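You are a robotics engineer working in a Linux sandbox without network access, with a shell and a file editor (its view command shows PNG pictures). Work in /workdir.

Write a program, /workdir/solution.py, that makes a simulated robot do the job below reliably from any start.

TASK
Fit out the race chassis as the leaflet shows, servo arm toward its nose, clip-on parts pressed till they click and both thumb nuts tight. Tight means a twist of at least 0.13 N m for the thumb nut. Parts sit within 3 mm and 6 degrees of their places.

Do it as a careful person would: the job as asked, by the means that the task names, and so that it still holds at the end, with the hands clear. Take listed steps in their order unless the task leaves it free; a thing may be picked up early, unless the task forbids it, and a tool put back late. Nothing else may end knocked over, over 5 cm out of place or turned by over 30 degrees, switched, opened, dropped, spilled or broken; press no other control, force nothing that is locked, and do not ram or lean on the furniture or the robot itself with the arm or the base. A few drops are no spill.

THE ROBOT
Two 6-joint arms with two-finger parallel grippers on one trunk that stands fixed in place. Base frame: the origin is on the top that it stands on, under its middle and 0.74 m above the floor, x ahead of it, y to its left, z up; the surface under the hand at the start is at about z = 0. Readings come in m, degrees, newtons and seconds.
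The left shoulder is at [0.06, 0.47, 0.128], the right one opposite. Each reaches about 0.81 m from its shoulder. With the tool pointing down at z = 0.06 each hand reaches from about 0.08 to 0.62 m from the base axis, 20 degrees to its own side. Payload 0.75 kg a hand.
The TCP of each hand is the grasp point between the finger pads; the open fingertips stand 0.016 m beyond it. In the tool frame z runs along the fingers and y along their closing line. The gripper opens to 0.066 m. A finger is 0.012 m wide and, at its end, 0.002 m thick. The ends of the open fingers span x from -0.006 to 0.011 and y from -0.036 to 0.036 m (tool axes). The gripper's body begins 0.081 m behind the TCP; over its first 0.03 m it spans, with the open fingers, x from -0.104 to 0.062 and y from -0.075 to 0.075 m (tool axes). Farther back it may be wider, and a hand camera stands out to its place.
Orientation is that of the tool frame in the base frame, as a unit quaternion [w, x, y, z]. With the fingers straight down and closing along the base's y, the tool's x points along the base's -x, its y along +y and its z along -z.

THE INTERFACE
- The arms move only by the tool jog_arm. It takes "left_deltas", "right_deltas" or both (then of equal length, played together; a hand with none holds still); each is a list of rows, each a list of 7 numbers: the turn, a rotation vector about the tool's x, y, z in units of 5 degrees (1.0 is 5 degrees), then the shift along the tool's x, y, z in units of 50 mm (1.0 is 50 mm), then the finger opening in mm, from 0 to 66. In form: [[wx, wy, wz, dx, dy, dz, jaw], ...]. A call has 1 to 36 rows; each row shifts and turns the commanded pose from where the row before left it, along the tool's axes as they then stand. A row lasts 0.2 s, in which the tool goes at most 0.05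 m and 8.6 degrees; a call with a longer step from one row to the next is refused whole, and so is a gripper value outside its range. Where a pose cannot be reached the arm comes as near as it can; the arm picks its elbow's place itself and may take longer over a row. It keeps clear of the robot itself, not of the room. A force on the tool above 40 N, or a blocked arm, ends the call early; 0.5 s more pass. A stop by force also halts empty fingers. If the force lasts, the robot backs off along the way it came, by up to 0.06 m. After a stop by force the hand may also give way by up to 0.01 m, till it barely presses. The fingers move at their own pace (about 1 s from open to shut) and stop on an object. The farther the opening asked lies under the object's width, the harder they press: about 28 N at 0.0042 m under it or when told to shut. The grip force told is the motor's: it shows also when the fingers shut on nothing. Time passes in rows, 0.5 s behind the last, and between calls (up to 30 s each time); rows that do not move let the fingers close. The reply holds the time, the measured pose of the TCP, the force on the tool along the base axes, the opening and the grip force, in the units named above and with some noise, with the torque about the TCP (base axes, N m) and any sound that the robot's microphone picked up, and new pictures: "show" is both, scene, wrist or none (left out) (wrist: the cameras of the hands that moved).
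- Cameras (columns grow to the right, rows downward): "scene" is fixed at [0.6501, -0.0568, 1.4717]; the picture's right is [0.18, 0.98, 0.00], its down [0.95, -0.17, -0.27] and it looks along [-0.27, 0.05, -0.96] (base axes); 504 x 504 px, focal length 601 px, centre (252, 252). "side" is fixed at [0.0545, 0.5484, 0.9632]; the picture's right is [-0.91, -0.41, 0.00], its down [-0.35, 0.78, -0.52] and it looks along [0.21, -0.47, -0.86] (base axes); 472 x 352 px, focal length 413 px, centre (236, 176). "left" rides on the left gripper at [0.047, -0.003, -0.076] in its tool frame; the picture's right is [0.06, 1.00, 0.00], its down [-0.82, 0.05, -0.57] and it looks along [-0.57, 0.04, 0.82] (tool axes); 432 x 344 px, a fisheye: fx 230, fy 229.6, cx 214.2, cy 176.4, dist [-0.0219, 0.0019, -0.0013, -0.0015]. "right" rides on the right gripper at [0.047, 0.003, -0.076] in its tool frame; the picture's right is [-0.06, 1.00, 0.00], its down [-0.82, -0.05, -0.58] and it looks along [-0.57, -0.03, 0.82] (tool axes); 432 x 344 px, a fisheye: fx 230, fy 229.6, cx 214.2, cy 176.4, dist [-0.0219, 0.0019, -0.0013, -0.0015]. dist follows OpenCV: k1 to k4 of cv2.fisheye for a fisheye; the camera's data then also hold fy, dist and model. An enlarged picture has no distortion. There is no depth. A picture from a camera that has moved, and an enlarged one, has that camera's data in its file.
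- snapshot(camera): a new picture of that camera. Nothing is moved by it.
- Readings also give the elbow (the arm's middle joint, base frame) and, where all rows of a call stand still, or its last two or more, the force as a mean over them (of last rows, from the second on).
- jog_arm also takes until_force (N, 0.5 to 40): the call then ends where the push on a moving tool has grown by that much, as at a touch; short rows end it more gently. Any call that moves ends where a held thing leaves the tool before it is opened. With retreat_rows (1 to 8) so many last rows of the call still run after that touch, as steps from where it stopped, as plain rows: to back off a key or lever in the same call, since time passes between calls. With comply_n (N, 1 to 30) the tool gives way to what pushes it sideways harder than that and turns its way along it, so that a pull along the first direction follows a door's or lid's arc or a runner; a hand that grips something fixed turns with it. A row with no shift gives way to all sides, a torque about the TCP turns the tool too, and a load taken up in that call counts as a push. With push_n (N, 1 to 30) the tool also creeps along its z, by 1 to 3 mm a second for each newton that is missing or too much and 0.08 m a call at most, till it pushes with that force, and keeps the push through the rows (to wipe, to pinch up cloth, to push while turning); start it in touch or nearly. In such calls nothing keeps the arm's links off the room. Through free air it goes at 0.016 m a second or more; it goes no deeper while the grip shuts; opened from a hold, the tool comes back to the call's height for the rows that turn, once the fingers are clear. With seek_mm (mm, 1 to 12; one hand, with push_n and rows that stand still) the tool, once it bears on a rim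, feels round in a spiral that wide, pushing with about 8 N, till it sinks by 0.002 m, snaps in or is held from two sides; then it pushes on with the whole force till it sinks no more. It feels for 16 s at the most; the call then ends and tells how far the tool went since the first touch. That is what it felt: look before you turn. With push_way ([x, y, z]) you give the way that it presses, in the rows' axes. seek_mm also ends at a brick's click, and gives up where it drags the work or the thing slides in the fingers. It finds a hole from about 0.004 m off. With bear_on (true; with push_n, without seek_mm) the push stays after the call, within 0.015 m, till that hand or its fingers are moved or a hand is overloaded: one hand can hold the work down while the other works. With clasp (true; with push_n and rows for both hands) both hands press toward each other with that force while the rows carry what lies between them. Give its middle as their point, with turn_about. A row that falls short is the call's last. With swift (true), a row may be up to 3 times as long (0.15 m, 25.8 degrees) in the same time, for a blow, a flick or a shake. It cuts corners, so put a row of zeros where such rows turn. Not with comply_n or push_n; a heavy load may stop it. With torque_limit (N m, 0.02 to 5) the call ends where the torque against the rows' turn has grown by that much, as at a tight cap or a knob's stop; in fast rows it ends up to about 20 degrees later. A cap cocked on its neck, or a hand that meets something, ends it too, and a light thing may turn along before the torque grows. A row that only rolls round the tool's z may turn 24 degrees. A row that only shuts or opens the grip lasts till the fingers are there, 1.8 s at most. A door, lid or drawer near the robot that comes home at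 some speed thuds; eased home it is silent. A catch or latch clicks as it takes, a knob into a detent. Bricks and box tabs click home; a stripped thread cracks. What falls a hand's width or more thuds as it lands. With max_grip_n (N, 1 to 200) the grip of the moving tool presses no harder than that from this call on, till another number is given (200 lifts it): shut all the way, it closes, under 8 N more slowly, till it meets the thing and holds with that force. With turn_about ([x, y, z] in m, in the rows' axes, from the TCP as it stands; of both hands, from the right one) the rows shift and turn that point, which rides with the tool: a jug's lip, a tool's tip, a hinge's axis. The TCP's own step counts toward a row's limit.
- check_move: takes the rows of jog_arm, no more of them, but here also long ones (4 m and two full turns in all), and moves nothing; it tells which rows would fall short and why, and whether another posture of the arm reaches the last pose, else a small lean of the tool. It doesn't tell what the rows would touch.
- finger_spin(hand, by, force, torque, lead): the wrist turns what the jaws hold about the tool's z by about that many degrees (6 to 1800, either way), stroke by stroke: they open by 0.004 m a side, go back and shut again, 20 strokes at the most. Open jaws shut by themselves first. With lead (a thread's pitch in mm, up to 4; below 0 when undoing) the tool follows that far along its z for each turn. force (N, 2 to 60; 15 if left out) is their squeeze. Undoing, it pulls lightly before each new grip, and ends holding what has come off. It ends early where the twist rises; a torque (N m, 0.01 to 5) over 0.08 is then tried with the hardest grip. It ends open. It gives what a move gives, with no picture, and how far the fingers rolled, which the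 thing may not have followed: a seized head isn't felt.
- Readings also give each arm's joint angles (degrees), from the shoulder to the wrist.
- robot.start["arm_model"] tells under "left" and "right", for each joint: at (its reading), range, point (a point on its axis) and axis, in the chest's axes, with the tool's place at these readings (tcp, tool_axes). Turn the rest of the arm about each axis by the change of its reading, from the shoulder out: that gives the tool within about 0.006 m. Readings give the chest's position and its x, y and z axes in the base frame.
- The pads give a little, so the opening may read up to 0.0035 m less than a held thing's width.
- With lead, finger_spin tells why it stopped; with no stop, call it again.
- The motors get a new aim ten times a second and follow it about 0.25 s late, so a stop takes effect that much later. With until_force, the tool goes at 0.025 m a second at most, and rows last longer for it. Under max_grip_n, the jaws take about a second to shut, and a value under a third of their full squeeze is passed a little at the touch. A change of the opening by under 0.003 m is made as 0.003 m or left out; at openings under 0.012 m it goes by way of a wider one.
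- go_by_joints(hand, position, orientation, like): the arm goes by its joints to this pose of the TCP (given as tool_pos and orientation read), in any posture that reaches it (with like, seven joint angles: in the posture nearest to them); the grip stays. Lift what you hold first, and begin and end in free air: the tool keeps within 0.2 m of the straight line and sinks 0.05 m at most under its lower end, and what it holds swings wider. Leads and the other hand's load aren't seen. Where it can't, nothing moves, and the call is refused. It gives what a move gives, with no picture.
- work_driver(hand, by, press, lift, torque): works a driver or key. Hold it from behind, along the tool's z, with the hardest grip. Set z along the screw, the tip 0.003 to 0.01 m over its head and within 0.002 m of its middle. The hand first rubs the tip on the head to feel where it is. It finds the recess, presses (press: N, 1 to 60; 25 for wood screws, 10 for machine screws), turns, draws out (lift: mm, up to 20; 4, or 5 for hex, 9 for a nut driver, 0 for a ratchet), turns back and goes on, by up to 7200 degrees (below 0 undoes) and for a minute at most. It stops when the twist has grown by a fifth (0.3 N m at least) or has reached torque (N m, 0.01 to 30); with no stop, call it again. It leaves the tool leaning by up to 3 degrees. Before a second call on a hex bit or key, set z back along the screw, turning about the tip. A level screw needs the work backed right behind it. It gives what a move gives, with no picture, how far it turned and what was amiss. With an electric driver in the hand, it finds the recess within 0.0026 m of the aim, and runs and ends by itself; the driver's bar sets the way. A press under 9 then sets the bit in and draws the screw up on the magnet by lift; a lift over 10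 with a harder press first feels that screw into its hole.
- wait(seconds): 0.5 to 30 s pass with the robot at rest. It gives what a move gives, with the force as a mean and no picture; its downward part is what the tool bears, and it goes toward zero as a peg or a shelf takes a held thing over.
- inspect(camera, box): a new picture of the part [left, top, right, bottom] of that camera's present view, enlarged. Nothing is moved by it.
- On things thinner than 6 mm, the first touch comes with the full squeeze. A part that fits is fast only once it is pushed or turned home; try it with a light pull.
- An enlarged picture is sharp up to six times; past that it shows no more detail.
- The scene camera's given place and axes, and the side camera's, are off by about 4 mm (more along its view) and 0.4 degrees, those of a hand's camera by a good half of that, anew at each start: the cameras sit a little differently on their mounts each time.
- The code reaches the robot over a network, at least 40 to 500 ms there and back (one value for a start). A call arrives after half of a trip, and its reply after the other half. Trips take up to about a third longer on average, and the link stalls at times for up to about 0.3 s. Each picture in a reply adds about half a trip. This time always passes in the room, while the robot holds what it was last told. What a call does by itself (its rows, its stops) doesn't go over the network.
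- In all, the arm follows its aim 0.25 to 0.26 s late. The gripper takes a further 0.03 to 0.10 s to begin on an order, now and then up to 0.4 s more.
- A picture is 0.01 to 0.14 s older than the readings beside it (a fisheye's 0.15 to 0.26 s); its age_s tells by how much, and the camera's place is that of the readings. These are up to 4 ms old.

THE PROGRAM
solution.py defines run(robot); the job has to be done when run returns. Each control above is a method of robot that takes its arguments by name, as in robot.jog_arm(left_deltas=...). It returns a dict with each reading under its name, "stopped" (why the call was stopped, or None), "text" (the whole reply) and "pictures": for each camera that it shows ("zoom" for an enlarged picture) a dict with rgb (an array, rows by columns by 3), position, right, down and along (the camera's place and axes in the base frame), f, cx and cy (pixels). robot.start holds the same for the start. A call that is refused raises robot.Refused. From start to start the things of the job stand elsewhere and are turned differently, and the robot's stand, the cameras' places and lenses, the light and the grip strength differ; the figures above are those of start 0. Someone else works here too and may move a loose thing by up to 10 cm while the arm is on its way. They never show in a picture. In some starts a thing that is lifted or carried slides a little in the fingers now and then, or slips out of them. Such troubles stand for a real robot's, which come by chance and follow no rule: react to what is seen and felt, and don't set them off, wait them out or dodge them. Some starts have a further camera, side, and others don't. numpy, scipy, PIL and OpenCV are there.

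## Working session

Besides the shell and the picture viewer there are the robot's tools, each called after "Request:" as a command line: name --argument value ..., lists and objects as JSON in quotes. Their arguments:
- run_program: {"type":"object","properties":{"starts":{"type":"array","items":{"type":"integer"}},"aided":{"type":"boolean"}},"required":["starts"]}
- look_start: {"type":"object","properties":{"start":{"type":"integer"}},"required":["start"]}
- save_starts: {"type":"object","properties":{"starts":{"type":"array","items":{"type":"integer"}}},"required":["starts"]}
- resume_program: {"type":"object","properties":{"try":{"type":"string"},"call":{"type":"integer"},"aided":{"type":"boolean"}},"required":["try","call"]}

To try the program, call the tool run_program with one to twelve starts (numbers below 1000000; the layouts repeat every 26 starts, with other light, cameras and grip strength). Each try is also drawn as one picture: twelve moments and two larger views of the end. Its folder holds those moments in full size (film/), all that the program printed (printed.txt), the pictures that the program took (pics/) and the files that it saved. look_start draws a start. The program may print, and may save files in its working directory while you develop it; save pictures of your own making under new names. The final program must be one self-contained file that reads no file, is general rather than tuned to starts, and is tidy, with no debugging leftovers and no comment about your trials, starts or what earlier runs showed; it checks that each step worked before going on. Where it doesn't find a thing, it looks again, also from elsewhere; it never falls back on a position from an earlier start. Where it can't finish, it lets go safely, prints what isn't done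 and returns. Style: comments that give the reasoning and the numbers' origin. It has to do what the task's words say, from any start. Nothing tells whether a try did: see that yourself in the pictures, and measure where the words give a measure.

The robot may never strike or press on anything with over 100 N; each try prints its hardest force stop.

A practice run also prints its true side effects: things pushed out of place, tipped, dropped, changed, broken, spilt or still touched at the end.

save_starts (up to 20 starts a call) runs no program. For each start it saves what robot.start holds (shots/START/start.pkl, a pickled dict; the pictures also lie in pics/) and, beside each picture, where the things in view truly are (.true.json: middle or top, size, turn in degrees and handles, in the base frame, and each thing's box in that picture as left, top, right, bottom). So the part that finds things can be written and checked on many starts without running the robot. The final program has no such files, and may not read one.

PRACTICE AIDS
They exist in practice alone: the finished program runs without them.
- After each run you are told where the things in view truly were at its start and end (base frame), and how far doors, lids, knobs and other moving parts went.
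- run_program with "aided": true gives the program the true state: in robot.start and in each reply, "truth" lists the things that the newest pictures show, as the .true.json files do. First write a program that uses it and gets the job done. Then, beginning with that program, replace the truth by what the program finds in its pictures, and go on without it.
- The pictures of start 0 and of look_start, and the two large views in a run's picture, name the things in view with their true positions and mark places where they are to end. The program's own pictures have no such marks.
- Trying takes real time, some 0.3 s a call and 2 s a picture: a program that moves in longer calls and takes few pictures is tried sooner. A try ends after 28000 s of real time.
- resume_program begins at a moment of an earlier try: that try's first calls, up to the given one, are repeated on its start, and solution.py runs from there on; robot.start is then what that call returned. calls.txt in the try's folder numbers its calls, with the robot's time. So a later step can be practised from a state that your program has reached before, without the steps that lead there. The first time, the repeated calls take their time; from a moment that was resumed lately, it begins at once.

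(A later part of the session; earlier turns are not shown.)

```bash
cat /tmp/bash_jobs.1000/23655d9d1591/stdout /tmp/bash_jobs.1000/23655d9d1591/stderr
```

```text
speed controller t 13.1 0.72/0.58 0.71/0.53 0.74/0.56 0.75/0.53 0.73/0.55 0.65/0.41 0.73/0.48 0.63/0.61 0.72/0.49 0.79/0.48 mean [-3.22 -1.5   0.04]
    BAD 28 0.71 [-6.04  0.48  2.27] tilt 1/0 yaw 1
    BAD 37 0.73 [-10.57   1.94   1.69] tilt 0/0 yaw 1
    BAD 40 0.65 [-7.56 -2.82 -2.22] tilt 1/0 yaw 0
    BAD 50 0.73 [ 3.31 -4.7   0.32] tilt 1/0 yaw -1
    BAD 34 0.63 [-10.78   0.04  -2.99] tilt 3/0 yaw 2
    BAD 38 0.72 [-8.24 -1.43  1.87] tilt 1/0 yaw -0
    BAD 29 0.79 [ 3.23 -5.85 -0.23] tilt 0/0 yaw -1
receiver t 4.0 0.79/0.79 0.83/0.81 0.80/0.80 0.79/0.78 0.83/0.83 0.62/0.62 0.63/0.63 0.73/0.73 0.72/0.72 0.87/0.87 mean [-2.62 -0.88  0.06]
    BAD 27 0.79 [-0.19  0.95 -1.13] tilt 179/0 yaw 180
    BAD 28 0.83 [-5.72 -0.53  1.06] tilt 17/17 yaw 2
    BAD 31 0.80 [ 1.48 -0.01  0.03] tilt 177/0 yaw 1
    BAD 37 0.83 [-11.43   1.91   1.73] tilt 179/0 yaw -180
    BAD 40 0.62 [-6.08 -0.86  0.72] tilt 175/0 yaw -179
    BAD 50 0.63 [ 4.58 -3.14 -0.48] tilt 177/0 yaw -0
    BAD 34 0.73 [-9.65  0.45 -1.6 ] tilt 177/0 yaw 1
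    BAD 38 0.72 [-7.58 -1.83  0.82] tilt 177/0 yaw -179
    BAD 29 0.87 [ 4.42 -3.23 -0.32] tilt 180/0 yaw 179
servo t 13.9 0.76/0.62 0.72/0.58 0.65/0.51 0.69/0.58 0.73/0.60 0.66/0.59 0.67/0.57 0.58/0.52 0.70/0.57 0.70/0.59 mean [-2.76 -0.86 -0.22]
    BAD 28 0.72 [-5.49 -0.36  0.67] tilt 0/0 yaw 1
    BAD 37 0.73 [-10.05   0.54   0.68] tilt 0/0 yaw 1
    BAD 40 0.66 [-6.63 -1.56 -1.72] tilt 0/0 yaw -0
    BAD 34 0.58 [-8.13  0.81  0.26] tilt 0/0 yaw 0
    BAD 38 0.70 [-7.14 -2.15  0.42] tilt 1/0 yaw 1
fan t 2.1 0.78/0.77 0.87/0.87 0.83/0.81 0.87/0.85 0.85/0.85 0.66/0.58 0.87/0.85 0.63/0.61 0.83/0.82 0.85/0.83 mean [-2.76 -1.32 -0.33]
    BAD 28 0.87 [-6.24 -0.15  0.98] tilt 0/0 yaw 1
    BAD 37 0.85 [-10.24   2.76   0.99] tilt 0/0 yaw 1
    BAD 40 0.66 [-6.39 -1.04 -0.8 ] tilt 13/13 yaw 0
    BAD 50 0.87 [ 3.32 -6.51 -0.84] tilt 1/0 yaw -1
    BAD 34 0.63 [-9.04  0.26 -0.53] tilt 0/0 yaw 1
    BAD 38 0.83 [-7.53 -1.27  0.57] tilt 0/0 yaw 0
    BAD 29 0.85 [ 3.95 -4.85 -0.86] tilt 0/0 yaw -1
cover t 3.6 0.79/0.79 0.81/0.81 0.73/0.73 0.75/0.75 0.76/0.76 0.66/0.64 0.75/0.75 0.63/0.63 0.78/0.78 0.80/0.80 mean [-2.86 -1.01 -0.15]
    BAD 28 0.81 [-6.64 -0.07  1.57] tilt 8/9 yaw 1
    BAD 31 0.73 [ 0.2  -0.06 -0.51] tilt 179/0 yaw -0
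    BAD 37 0.76 [-11.73   0.9    1.64] tilt 11/12 yaw 1
    BAD 40 0.66 [-6.32 -0.31 -0.71] tilt 2/0 yaw 0
    BAD 34 0.63 [-8.86  2.51 -0.09] tilt 1/0 yaw 1
    BAD 38 0.78 [-8.12 -1.99 -0.13] tilt 180/0 yaw -0
    BAD 29 0.80 [ 4.75 -4.67 -0.29] tilt 9/9 yaw 0
servo arm t 4.3 0.66/0.42 0.67/0.27 0.78/0.35 0.70/0.43 0.70/0.40 0.56/0.33 0.67/0.38 0.45/0.41 0.70/0.44 0.73/0.48 mean [-3.02 -0.86  0.15]
    BAD 28 0.67 [-5.53  1.18  2.89] tilt 90/90 yaw -87
    BAD 37 0.70 [-10.6    0.32   0.77] tilt 1/0 yaw 1
    BAD 40 0.56 [-7.62 -0.39 -0.22] tilt 1/0 yaw 1
    BAD 50 0.67 [ 3.54 -4.54 -0.72] tilt 1/0 yaw -1
    BAD 34 0.45 [-8.15  2.57  0.4 ] tilt 1/0 yaw 4
    BAD 38 0.70 [-8.25 -2.11  0.58] tilt 1/0 yaw 1
motor t 3.0 0.61/0.58 0.64/0.58 0.77/0.68 0.67/0.63 0.68/0.63 0.71/0.67 0.70/0.68 0.65/0.57 0.64/0.61 0.65/0.43 mean [-3.48 -0.66 -0.68]
    BAD 37 0.68 [-7.66  0.8  -1.1 ] tilt 3/3 yaw 0
    BAD 40 0.71 [-6.77 -0.54 -0.25] tilt 3/3 yaw 0
    BAD 50 0.70 [-6.17 -2.24 -0.83] tilt 5/3 yaw -1
    BAD 34 0.65 [-2.32  1.26  0.1 ] tilt 8/153 yaw -179
    BAD 38 0.64 [-5.04 -1.2  -2.14] tilt 7/3 yaw -0
    BAD 29 0.65 [-5.89 -2.28 -0.88] tilt 13/14 yaw -2
heat sink t 10.3 0.73/0.51 0.79/0.53 0.77/0.51 0.61/0.24 0.80/0.52 0.79/0.50 0.70/0.48 0.71/0.48 0.72/0.51 0.76/0.51 mean [-3.74 -0.56 -0.44]
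    BAD 37 0.80 [-6.9   1.4  -1.35] tilt 0/0 yaw 1
    BAD 40 0.79 [-7.   -0.73 -0.62] tilt 1/0 yaw 0
    BAD 50 0.70 [-5.95 -4.14 -0.54] tilt 0/0 yaw -1
    BAD 38 0.72 [-7.05  0.61 -1.15] tilt 1/0 yaw -0
    BAD 29 0.76 [-6.4  -4.91 -0.09] tilt 9/8 yaw -1
battery t 18.8 0.75/0.75 0.74/0.74 0.84/0.84 0.75/0.75 0.75/0.75 0.84/0.83 0.77/0.77 0.80/0.79 0.83/0.83 0.79/0.79 mean [-3.47 -0.5  -1.05]
    BAD 27 0.75 [0.49 1.22 0.33] tilt 178/0 yaw -0
    BAD 28 0.74 [-1.71 -0.29 -1.62] tilt 177/0 yaw -180
    BAD 31 0.84 [ 0.59 -0.12 -0.33] tilt 174/6 yaw 180
    BAD 36 0.75 [-1.99 -3.23 -1.78] tilt 179/0 yaw 179
    BAD 37 0.75 [-6.44  1.48 -1.61] tilt 179/0 yaw 1
    BAD 40 0.84 [-7.59 -0.82 -1.33] tilt 1/0 yaw -1
    BAD 50 0.77 [-4.81 -1.78 -1.1 ] tilt 178/0 yaw 179
    BAD 34 0.80 [-2.27  2.61 -0.15] tilt 179/0 yaw -179
    BAD 38 0.83 [-6.42 -0.86 -2.22] tilt 179/0 yaw 0
    BAD 29 0.79 [-4.55 -3.22 -0.7 ] tilt 178/0 yaw 179
brace t 8.2 0.80/0.71 0.68/0.61 0.80/0.73 0.82/0.79 0.67/0.66 0.80/0.76 0.79/0.74 0.78/0.76 0.70/0.62 0.77/0.75 mean [-3.69 -0.18 -0.7 ]
    BAD 37 0.67 [-7.31  1.9  -1.52] tilt 7/8 yaw 1
    BAD 40 0.80 [-6.4   0.63 -2.31] tilt 0/0 yaw 0
    BAD 50 0.79 [-5.91 -3.33 -1.42] tilt 2/0 yaw -1
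    BAD 38 0.70 [-6.61  1.98  0.63] tilt 23/23 yaw -0
    BAD 29 0.77 [-6.37 -5.95 -1.01] tilt 2/0 yaw -1
nut t 2.1 0.58/0.42 0.56/0.47 0.50/0.43 0.55/0.46 0.44/0.35 0.50/0.42 0.59/0.49 0.50/0.27 0.55/0.46 0.50/0.41 0.36/0.29 0.40/0.34 0.51/0.42 0.50/0.38 0.42/0.31 0.40/0.35 0.51/0.24 0.52/0.29 0.45/0.21 0.56/0.22 mean [-3.14 -1.47 -0.01]
    BAD 28 0.50 [-5.88  0.51  1.36] tilt 1/0 yaw 1
    BAD 28 0.55 [-5.81 -0.01  1.21] tilt 1/0 yaw 1
    BAD 36 0.59 [ 2.17 -5.4  -0.25] tilt 1/0 yaw 0
    BAD 36 0.50 [ 3.89 -5.51 -0.27] tilt 43/43 yaw 0
    BAD 37 0.55 [-10.36   3.31   1.23] tilt 1/0 yaw 1
    BAD 37 0.50 [-10.92   2.35   1.09] tilt 0/0 yaw 0
    BAD 40 0.36 [-7.57 -1.3   0.92] tilt 33/20 yaw 3
    BAD 40 0.40 [-7.47 -1.16 -1.88] tilt 1/0 yaw 1
    BAD 50 0.51 [ 4.03 -5.64 -0.96] tilt 1/0 yaw -1
    BAD 50 0.50 [ 5.07 -5.73 -0.12] tilt 90/90 yaw -0
    BAD 34 0.42 [-9.73  3.01 -0.52] tilt 30/30 yaw 1
    BAD 34 0.40 [-9.78  2.07 -1.69] tilt 1/0 yaw 1
    BAD 38 0.51 [-7.9  -2.55  0.73] tilt 0/0 yaw 1
    BAD 38 0.52 [-8.95 -1.62  0.85] tilt 16/17 yaw 2
    BAD 29 0.45 [ 2.58 -6.42  0.16] tilt 39/39 yaw -10
    BAD 29 0.56 [ 3.17 -6.13  0.03] tilt 15/16 yaw -2
wing t 65.6 0.75/0.65 0.68/0.60 0.69/0.58 0.72/0.58 0.65/0.60 0.67/0.63 0.71/0.60 0.70/0.67 0.71/0.68 0.72/0.66 mean [-3.47 -0.7  -0.61]
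    BAD 36 0.72 [-1.43 -4.64 -1.61] tilt 1/0 yaw 0
    BAD 37 0.65 [-7.78  2.83 -0.37] tilt 1/0 yaw 1
    BAD 40 0.67 [-7.35  1.22 -0.34] tilt 1/0 yaw -0
    BAD 38 0.71 [-7.12 -3.4  -4.35] tilt 174/0 yaw 0
    BAD 29 0.72 [-4.66 -6.59 -0.09] tilt 1/0 yaw -1
clamp t 3.3 0.85/0.71 0.82/0.69 0.85/0.73 0.87/0.64 0.86/0.84 0.75/0.71 0.83/0.71 0.71/0.61 0.85/0.73 0.77/0.53 mean [-2.63 -1.54  0.38]
    BAD 28 0.82 [-5.84  0.82  2.02] tilt 0/0 yaw 1
    BAD 36 0.87 [ 3.92 -5.36  0.08] tilt 0/0 yaw -1
    BAD 37 0.86 [-11.42   3.33   1.75] tilt 90/90 yaw 47
    BAD 40 0.75 [-6.01 -2.21 -0.64] tilt 90/90 yaw 0
    BAD 50 0.83 [ 4.41 -6.95 -0.65] tilt 1/0 yaw -1
    BAD 34 0.71 [-8.41  2.21  0.85] tilt 0/0 yaw 1
    BAD 38 0.85 [-7.57 -1.91  1.21] tilt 1/0 yaw 1
    BAD 29 0.77 [ 3.96 -6.    0.73] tilt 1/0 yaw -1

real	15m8.174s
user	25m15.851s
sys	0m15.417s
```

```bash
cd /workdir; ls; wc -l src/*.py x*.py rec.py
```

```text
armfit.py
base0.py
build.py
ch0.pkl
ch1.pkl
ch2.pkl
data.py
dev.py
fit_chassis.py
fit_parts.py
p1.py
parts0.pkl
pics
plot.py
rec.py
replay.py
runs
shots
showlog.py
solution.py
src
start0
sv.py
t1.py
t10.py
t11.py
t12.py
t13.py
t14.py
t15.py
t16.py
t17.py
t18.py
t19.py
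t2.py
t3.py
t4.py
t5.py
t6.py
t7.py
t8.py
t9.py
tools.py
wing.pkl
x1.py
x2.py
x3.py
x4.py
x5.py
x6.py
x7.py
   71 src/a_geometry.py
  155 src/b_shapes.py
  185 src/c_models.py
  244 src/d_vision.py
   92 src/e_spotting.py
  274 src/f_arm.py
   42 src/g_calibration.py
   91 src/h_parts.py
   75 src/i_planning.py
  248 src/j_job.py
   14 x1.py
   28 x2.py
   14 x3.py
   28 x4.py
   34 x5.py
   32 x6.py
   33 x7.py
   43 rec.py
 1703 total
```

```bash
cd /workdir; cat src/a_geometry.py src/b_shapes.py src/c_models.py
```

```text
import functools
import itertools
import math

import cv2
import numpy as np
from scipy.spatial.transform import Rotation

# ----------------------------------------------------------------------------
# Poses: 4 x 4 matrices. Lengths are in mm and angles in degrees throughout.
# ----------------------------------------------------------------------------

X, Y, Z = np.eye(3)


def unit(v):
    v = np.asarray(v, float)
    return v / np.maximum(np.linalg.norm(v, axis=-1, keepdims=True), 1e-12)


def pose(rotation=None, place=(0, 0, 0)):
    T = np.eye(4)
    if rotation is not None:
        T[:3, :3] = rotation
    T[:3, 3] = place
    return T


def shift(x=0.0, y=0.0, z=0.0):
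    return pose(place=(x, y, z))


def turn(vector):
    """The pose that turns about this vector by its length."""
    return pose(cv2.Rodrigues(np.radians(np.asarray(vector, float)))[0])


def turn_of(T):
    return Rotation.from_matrix(T[:3, :3]).as_rotvec(degrees=True)


def inv(T):
    return pose(T[:3, :3].T, -T[:3, :3].T @ T[:3, 3])


def apply(T, points):
    return np.asarray(points, float) @ T[:3, :3].T + T[:3, 3]


def nudge(T, step, about):
    """T, turned by step[:3] about a point and shifted by step[3:], both in outer axes."""
    return shift(*(about + step[3:])) @ turn(step[:3]) @ shift(*-about) @ T


def gap(T, T0, point=(0, 0, 0)):
    """The step that takes T0 to T, about a point that is given in their own frame."""
    return np.r_[turn_of(T @ inv(T0)), apply(T, point) - apply(T0, point)]


def angle(a, b):
    return math.degrees(math.acos(np.clip(unit(a) @ unit(b), -1, 1)))


def wrap(degrees, period=360):
    return (degrees + period / 2) % period - period / 2


def length(v):
    return float(np.linalg.norm(v))


# ----------------------------------------------------------------------------
# Shapes: convex solids and flat marks, with points sampled along their edges.
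# ----------------------------------------------------------------------------

def rect(x, y, corner=0.0, at=(0, 0)):
    """Outline of a rectangle, x by y, with rounded corners."""
    steps = (0, 22.5, 45, 67.5, 90) if corner else (45,)
    return np.array([[at[0] + sx * (x / 2 - corner) + corner * math.cos(math.radians(90 * k + a)),
                      at[1] + sy * (y / 2 - corner) + corner * math.sin(math.radians(90 * k + a))]
                     for k, (sx, sy) in enumerate([(1, 1), (-1, 1), (-1, -1), (1, -1)])
                     for a in steps])


def disc(diameter, at=(0, 0), sides=24):
    a = (np.arange(sides) + 0.5) * 2 * np.pi / sides
    return np.c_[np.cos(a), np.sin(a)] * diameter / (1 + math.cos(np.pi / sides)) + at


def ring(outline, level, axis=2):
    """An outline laid across an axis: (x, y) across z, (y, z) across x, (x, z) across y."""
    return np.insert(np.asarray(outline, float), axis, level, axis=1)


class Solid:
    """The convex body between two rings of corners, grown by a rounding radius."""

    def __init__(self, low, high, colour, rounding=0.0, edges='ends sides'):
        self.colour, self.rounding, self.creased = colour, rounding, 'outline' not in edges
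        self.corners = np.r_[low, high]
        middle = self.corners.mean(0)
        low2, high2 = np.roll(low, -1, 0), np.roll(high, -1, 0)
        self.faces = [low, high] + list(np.stack([low, low2, high2, high], 1))
        normals = unit([np.cross(f - f[0], np.roll(f, -1, 0) - f[0]).sum(0) for f in self.faces])
        anchors = np.array([f.mean(0) for f in self.faces])
        normals *= np.sign(((anchors - middle) * normals).sum(1))[:, None]
        self.planes = np.c_[normals, (normals * anchors).sum(1) + rounding]
        self.edges = []
        for k, side in enumerate(normals[2:]):
            if 'ends' in edges or 'low' in edges:
                self.edges.append((low[k], low2[k], side, normals[0]))
            if 'ends' in edges or 'high' in edges:
                self.edges.append((high[k], high2[k], side, normals[1]))
            if 'sides' in edges:
                self.edges.append((low[k], high[k], side, normals[2:][k - 1]))


class Mark:
    """A flat patch on a face: a label, a stripe, the mouth of a hole."""

    def __init__(self, corners, normal, colour):
        self.colour, self.rounding, self.planes, self.creased = colour, 0.0, None, True
        self.corners = corners
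        self.faces, self.normal = [corners], np.asarray(normal, float)
        self.edges = [(a, b, self.normal, self.normal)
                      for a, b in zip(corners, np.roll(corners, -1, 0))]


def prism(outline, low, high, colour, axis=2, edges='ends sides'):
    return Solid(ring(outline, low, axis), ring(outline, high, axis), colour, edges=edges)


def rod(diameter, low, high, colour, at=(0, 0), axis=2, edges='ends sides', tip=None):
    """A cylinder, or a cone if the diameter of its tip is given."""
    sides = 32 if diameter > 25 else 24 if diameter > 9 else 16
    return Solid(ring(disc(diameter, at, sides), low, axis),
                 ring(disc(tip or diameter, at, sides), high, axis), colour, edges=edges)


def box(x, y, low, high, colour, at=(0, 0), rounding=0.0, edges='ends sides'):
    outline = rect(x - 2 * rounding, y - 2 * rounding, at=at)
    return Solid(ring(outline, low + rounding), ring(outline, high - rounding), colour,
                 rounding, edges)


def mark(outline, level, colour, axis=2, facing=1):
    return Mark(ring(outline, level, axis), np.eye(3)[axis] * facing, colour)


class Shape:
    """A rigid set of solids and marks."""

    def __init__(self, pieces, spacing=1.5):
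        self.pieces = pieces
        self.solids = [p for p in pieces if p.planes is not None]
        self.planes = np.concatenate([s.planes for s in self.solids])
        self.first_plane = np.cumsum([0] + [len(s.planes) for s in self.solids[:-1]])
        # For lines of sight, a rounded solid counts as the largest sharp one that fits in it.
        self.cores = self.planes.astype(np.float32)
        self.cores[:, 3] -= np.concatenate([[0.43 * s.rounding] * len(s.planes) for s in self.solids])
        self.corners = np.concatenate([s.corners + s.rounding * np.sign(s.corners - s.corners.mean(0))
                                       for s in self.solids])
        self.middle = (self.corners.min(0) + self.corners.max(0)) / 2
        self.radius = np.linalg.norm(self.corners - self.middle, axis=1).max()
        rows = []
        for index, piece in enumerate(pieces):
            centre = piece.corners.mean(0)
            for a, b, n1, n2 in piece.edges:
                count = self.samples_on(a, b, spacing)
                along = unit(b - a)
                out = (a + b) / 2 - centre if piece.planes is None else n1 + n2
                out = unit(out - along * (out @ along))
                share = min(1.0, length(b - a) / spacing)
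                for t in (np.arange(count) + 0.5) / count:
                    rows.append(np.r_[a + t * (b - a), along, n1, n2, out,
                                      piece.rounding, share, index])
        rows = np.array(rows).reshape(-1, 18)
        self.point, self.along, self.n1, self.n2, self.out = np.split(rows[:, :15], 5, axis=1)
        self.rounding, self.share, self.piece = rows[:, 15], rows[:, 16], rows[:, 17].astype(int)
        self.is_mark = np.array([p.planes is None for p in pieces])[self.piece]
        self.colour = np.array([p.colour for p in pieces])[self.piece]
        # Facets that meet at under 25 degrees stand for a round face, which has no crease.
        self.sharp = self.is_mark | ((self.n1 * self.n2).sum(1) < math.cos(math.radians(25)))
        self.sharp &= np.array([p.creased for p in pieces])[self.piece]

    @staticmethod
    def samples_on(a, b, spacing):
        return max(1, round(length(b - a) / spacing))

    def apart(self, T, U):
        """How far the shape's corners lie apart in two poses, at the most."""
        return np.linalg.norm(apply(T, self.corners) - apply(U, self.corners), axis=1).max()

    def spans(self, eye, points, grow=0.0):
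        """Where the rays from eye (0) to points (1) enter and leave each solid."""
        planes = self.cores
        rate = (points - eye).astype(np.float32) @ planes[:, :3].T
        rate[np.abs(rate) < 1e-9] = 1e-9
        t = (planes[:, 3] + np.float32(grow) - planes[:, :3] @ eye.astype(np.float32)) / rate
        return (np.maximum.reduceat(np.where(rate < 0, t, 0), self.first_plane, axis=1),
                np.minimum.reduceat(np.where(rate > 0, t, 9), self.first_plane, axis=1))

    def hides(self, eye, points, grow=-0.15):
        enter, leave = self.spans(eye, points, grow)
        return ((enter < leave) & (enter < 1)).any(1)

    def distance(self, points):
        """Distance of points from the shape; a little short of the truth off its edges."""
        over = points @ self.planes[:, :3].T - self.planes[:, 3]
        return np.maximum.reduceat(over, self.first_plane, axis=1).min(1)

    def edge_points(self, eye, which):
        """The chosen samples as seen from eye: place, outward way, is outline, faces the eye."""
        sight = unit(eye - self.point[which])
        out, along = self.out[which], self.along[which]
        c1, c2 = (self.n1[which] * sight).sum(1), (self.n2[which] * sight).sum(1)
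        outline = (c1 > 0) != (c2 > 0)
        across = unit(np.cross(along, sight))
        across *= np.where((across * out).sum(1) < 0, -1, 1)[:, None]
        # The outline of a rounded edge lies where the line of sight grazes it.
        place = self.point[which] + self.rounding[which, None] * np.where(outline[:, None], across, out)
        # A crease next to a face that is seen edge-on can't be told from the outline.
        crease = self.sharp[which] & (np.minimum(c1, c2) > 0.12)
        return place, across, outline, outline | crease


# ----------------------------------------------------------------------------
# The kit. All sizes were measured in enlarged hand-camera pictures, to about 0.2 mm.
# The chassis frame has its origin on the plate, in the middle of the battery's pocket, with
# y toward the nose and z up. Each part is drawn in these axes as it sits in the leaflet.
# ----------------------------------------------------------------------------

OUTLINE = 'ends sides outline'

# The way the colour (red, green, blue) changes on leaving a face of each kind.
LEAVING = {
    'any': (0, 0, 0), 'metal': (0, 0, 0), 'dark': (1, 1, 1), 'white': (-1, -1, -1),
    'plate': (-1, 0, 0), 'red': (-1, 1, 0), 'green': (3, -4, 1), 'blue': (1, 0, -1),
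    'yellow': (0, -1, 1), 'purple': (-1, 2, -1), 'orange': (-1, 0, 1), 'brass': (-1, 0, 1),
}


def pocket(x, y, height, at):
    """A frame of four walls, 3 thick, with a lead-in on the inner top edge."""
    walls = []
    for s in (1, -1):
        def section(middle, half):
            return [(middle + s * (half - inward), z) for inward, z in
                    [(0, 0), (0, height), (1.35, height), (3, height - 1.1), (3, 0)]]
        walls.append(prism(section(at[1], y / 2), at[0] - x / 2, at[0] + x / 2, 'dark', 0, OUTLINE))
        walls.append(prism(section(at[0], x / 2), at[1] - y / 2 + 3, at[1] + y / 2 - 3, 'dark', 1,
                           'sides outline'))
    return walls


def chassis_pieces():
    half = [(23.5, -142), (47.3, -82.3), (67.85, -18.8), (67.85, 18.9), (53.9, 93.2), (19, 135)]
    pieces = [prism(half + [(-x, y) for x, y in half[::-1]], -2.5, 0, 'plate', edges='high')]
    pieces += pocket(103, 54, 8, (0, 0)) + pocket(31, 41, 6, (-29, 68))
    pieces += pocket(44, 47, 6, (29, 68)) + pocket(47, 27, 12, (0, 112))
    for s in (1, -1):
        stud, peg = (60 * s, 0), (16 * s, -175.8)
        cradle = [(6.8, 0), (12.4, 4.5), (17.3, 10.5), (22.3, 10.5), (22.3, 0)]
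        pieces += [
            rod(10.7, 0, 24.6, 'any', stud),
            rod(4.85, 24.6, 38.95, 'any', stud, edges='sides'),
            rod(4.85, 38.95, 39.95, 'any', stud, edges='sides high', tip=2.8),
            rod(5.3, 58.6, 67.8, 'any', peg, edges='sides'),
            rod(5.3, 67.8, 70.1, 'any', peg, edges='sides high', tip=3.3),
            prism([(-61.85 + s * y, z) for y, z in cradle], -15, 15, 'any', axis=0),
            prism([(s * x, z) for x, z in [(26.5, 0), (26.5, 3.6), (27.85, 11.6), (27.9, 0)]],
                  -77, -46.7, 'any', axis=1),
        ]
        # Wheels, shocks and wishbones only count as being in the way.
        pieces += [
            prism(disc(86, (152, 23), 12), 87 * s, 118 * s, 'any', 0, ''),
            prism(disc(92, (-133, 25), 12), 77 * s, 124 * s, 'any', 0, ''),
            box(66, 34, -4, 26, 'any', (53 * s, 155), edges=''),
            box(60, 34, -4, 28, 'any', (48 * s, -133), edges=''),
            Solid(ring(rect(18, 18, at=(55 * s, 167)), 5), ring(rect(16, 16, at=(29 * s, 167)), 66),
                  'any', edges=''),
            Solid(ring(rect(18, 18, at=(55 * s, -151)), 5), ring(rect(16, 16, at=(29 * s, -151)), 72),
                  'any', edges=''),
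        ]
    return pieces + [
        box(47.8, 33.8, 55.6, 58.6, 'dark', (0, -180.7), 0.5),                  # the wing's plate
        box(35.7, 39.8, 0, 47.6, 'dark', (0, -119.8), 1.8),                     # gearbox
        box(33.5, 41.3, 0, 29.5, 'dark', (0, 154.8), 1.7),                      # bulkhead
        prism([(-11, 20), (11, 20), (38, 71), (-38, 71)], -143.8, -139.8, 'dark', 1),
        prism([(-10, 20), (10, 20), (39, 62.4), (-39, 62.4)], 156.1, 160.1, 'dark', 1),
        rod(51.5, -38, -30.8, 'any', (-95.9, 27), axis=0),                      # spur gear
        box(78, 22, -3, 8, 'any', (0, 186), edges=''),                          # bumper
        box(264, 360, -26, -17, 'any', (0, 10), edges=''),                      # the jig
    ]


def controller_pieces():
    rim = [box(3, 37, 18.6, 21.4, 'metal', (17 * s, 0)) for s in (1, -1)]
    rim += [box(31, 3, 18.6, 21.4, 'metal', (0, 17 * s)) for s in (1, -1)]
    stripes = [mark(rect(28.2, 1.26, at=(0, 3.02 * k)), 18.6, 'dark') for k in range(-4, 5)]
    return [box(37, 40, 0, 7.7, 'dark', rounding=0.3),
            box(37, 40, 7.7, 18.6, 'metal', rounding=0.3)] + rim + stripes


def receiver_pieces():
    sockets = [mark(rect(3.3, 3.35, at=(5 * k, -14)), 16, 'any') for k in (-1.5, -0.5, 0.5, 1.5)]
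    return [box(24, 34, 0, 16, 'green', rounding=1.2, edges=OUTLINE)] + sockets


def servo_pieces():
    return [box(40, 20, 0, 36.5, 'dark', rounding=1),
            box(40.2, 20.2, 10.2, 25.4, 'purple', edges='ends'),
            box(54.2, 18, 26.5, 28.8, 'dark', rounding=0.5),
            rod(15, 36.5, 39.2, 'any', (10, 0)),
            rod(5.9, 39.2, 42.8, 'brass', (10, 0), edges='sides low'),
            rod(5.9, 42.8, 44, 'brass', (10, 0), edges='sides high', tip=4.5),
            mark(rect(18.2, 17.2, at=(-9.1, 0)), 36.5, 'purple')]


def fan_pieces():
    screws = [mark(disc(2.2, (12 * a, 12 * b), 8), 10.9, 'any') for a in (1, -1) for b in (1, -1)]
    return [prism(rect(30, 30, 2), 0, 10.9, 'dark'), mark(disc(27.45), 10.9, 'dark'),
            mark(disc(10), 10.8, 'white')] + screws


def cover_pieces():
    return [box(37.7, 47.7, 0, 20.6, 'blue', rounding=1)]


def servo_arm_pieces():
    lever = [(5.9, 0), (3.1, 22), (1.6, 23.9), (-1.6, 23.9), (-3.1, 22), (-5.9, 0)]
    return [rod(16, 0, 12, 'red', edges='sides low'), rod(16, 12, 12.9, 'red', tip=14),
            prism(lever, 7.1, 10.9, 'red'), mark(disc(2.7, (0, 19.5), 8), 10.9, 'any'),
            mark(disc(4.8, sides=12), 13.2, 'metal'), mark(disc(6.4, sides=16), 0, 'dark', facing=-1)]


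def motor_pieces():
    def band(low, high, colour, diameter=36, edges='ends sides'):
        return rod(diameter, low, high, colour, (0, 18), 0, edges)
    rings = [band(x - 0.5, x + 0.5, 'any', 36.1, 'ends') for x in (-15.2, -12.1, 12.1, 15.2)]
    return [band(-26.1, -19.9, 'metal'), band(-19.9, 19.5, 'dark', edges='sides'),
            band(19.5, 26.3, 'orange'), band(-38.3, -30.9, 'brass', 13.6)] + rings


def heat_sink_pieces():
    pieces = []
    for k in range(-4, 5):
        y = k * 41.9 / 8
        if abs(k) == 4:
            pieces.append(box(28, 2.1, 0, 32, 'purple', (0, y)))
        else:
            pieces.append(box(28, 2.1, 7 + math.sqrt(20 ** 2 - y * y), 32, 'purple', (0, y), edges='high'))
    for a, b in itertools.pairwise(np.radians(np.linspace(0, 180, 11))):
        arch = [(r * math.cos(t), 7 + r * math.sin(t)) for r, t in [(18.6, a), (18.6, b), (21, b), (21, a)]]
        pieces.append(prism(arch, -14, 14, 'purple', 0, 'ends outline'))
    return pieces


def battery_pieces():
    terminals = [mark(disc(5, (43.2, 15.7 * s), 12), 24.8, 'any') for s in (1, -1)]
    return [box(96, 47, 0, 24.8, 'red', rounding=1.7, edges=OUTLINE),
            mark(rect(76.4, 39, at=(-0.4, 0)), 24.8, 'white')] + terminals


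def brace_pieces():
    holes = [mark(disc(6.4, (60 * s, 0), 12), 3.4, 'any') for s in (1, -1)]
    return [prism(rect(140, 18, 4.7), 0, 3.4, 'dark', edges=OUTLINE),
            box(43.2, 13.5, 2.4, 15.2, 'dark', rounding=1, edges='high sides')] + holes


def nut_pieces():
    rib = [(8.7, -1.05, 0), (9.42, -0.45, 0), (9.42, 0.45, 0), (8.7, 1.05, 0)]
    ribs = [apply(turn(Z * 22.5 * k), rib)[:, :2] for k in range(16)]
    rim, hole = np.concatenate(ribs), disc(5.45, sides=16)
    return ([rod(17.5, 1.9, 13, 'green', edges=''), rod(14, 0, 1.9, 'green', edges='low sides')]
            + [prism(outline, 1.9, 13, 'green', edges=OUTLINE) for outline in ribs]
            + [mark(rim, 13, 'green'), mark(rim, 1.9, 'any', facing=-1),
               mark(hole, 13, 'dark'), mark(hole, 0, 'dark', facing=-1)])


def wing_pieces():
    front, rear = 13.6, -40.6
    side = [(front, 0), (front, 12.9), (-8.7, 26.9), (rear, 26.7), (rear, 11.3), (-26.5, 0)]
    walls = [([(front, 0), (front, 2.2), (-26.5, 2.2), (-26.5, 0)], 'outline sides'),
             ([(front, 0), (front, 12), (front - 2.6, 12), (front - 2.6, 0)], 'sides'),
             ([(-26.5, 0), (-26.5, 2.2), (rear, 13.5), (rear, 11.3)], 'outline sides'),
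             ([(rear, 11.3), (rear, 25), (rear + 2.6, 25), (rear + 2.6, 11.3)], 'sides')]
    pieces = [prism(section, -74, 74, 'yellow', 0, edges) for section, edges in walls]
    for s in (1, -1):
        pieces += [prism(side, 74 * s, 77 * s, 'yellow', 0), prism(side, 43 * s, 46 * s, 'yellow', 0),
                   mark(disc(6.4, (16 * s, 0), 12), 2.2, 'any')]
    return pieces


def clamp_pieces():
    holes = [mark(disc(5.6, (16 * s, 0), 16), 0, 'dark', facing=-1) for s in (1, -1)]
    return [prism(rect(52, 16, 3), 0, 14, 'blue')] + holes


def finger_pieces(jaw):
    """The fingers in the tool frame: wedges that lean in toward their thin tips at z = 16."""
    pieces = []
    for s in (1, -1):
        def section(z, back, front, inner, outer):
            near, far = s * (jaw / 2 + inner), s * (jaw / 2 + outer)
            return ring([(back, near), (front, near), (front, far), (back, far)], z)
        tip, waist = section(16, -5.5, 4.5, 0, 1.2), section(-20, -19, 11.5, 3.5, 17.3)
        knuckle, root = section(-38, -31, 27, 5, 26), section(-81, -28, 22, 5, 28)
        pieces += [Solid(tip, waist, 'dark', edges='low sides outline'),
                   Solid(waist, knuckle, 'dark', edges=''), Solid(knuckle, root, 'dark', edges='')]
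    return pieces
```

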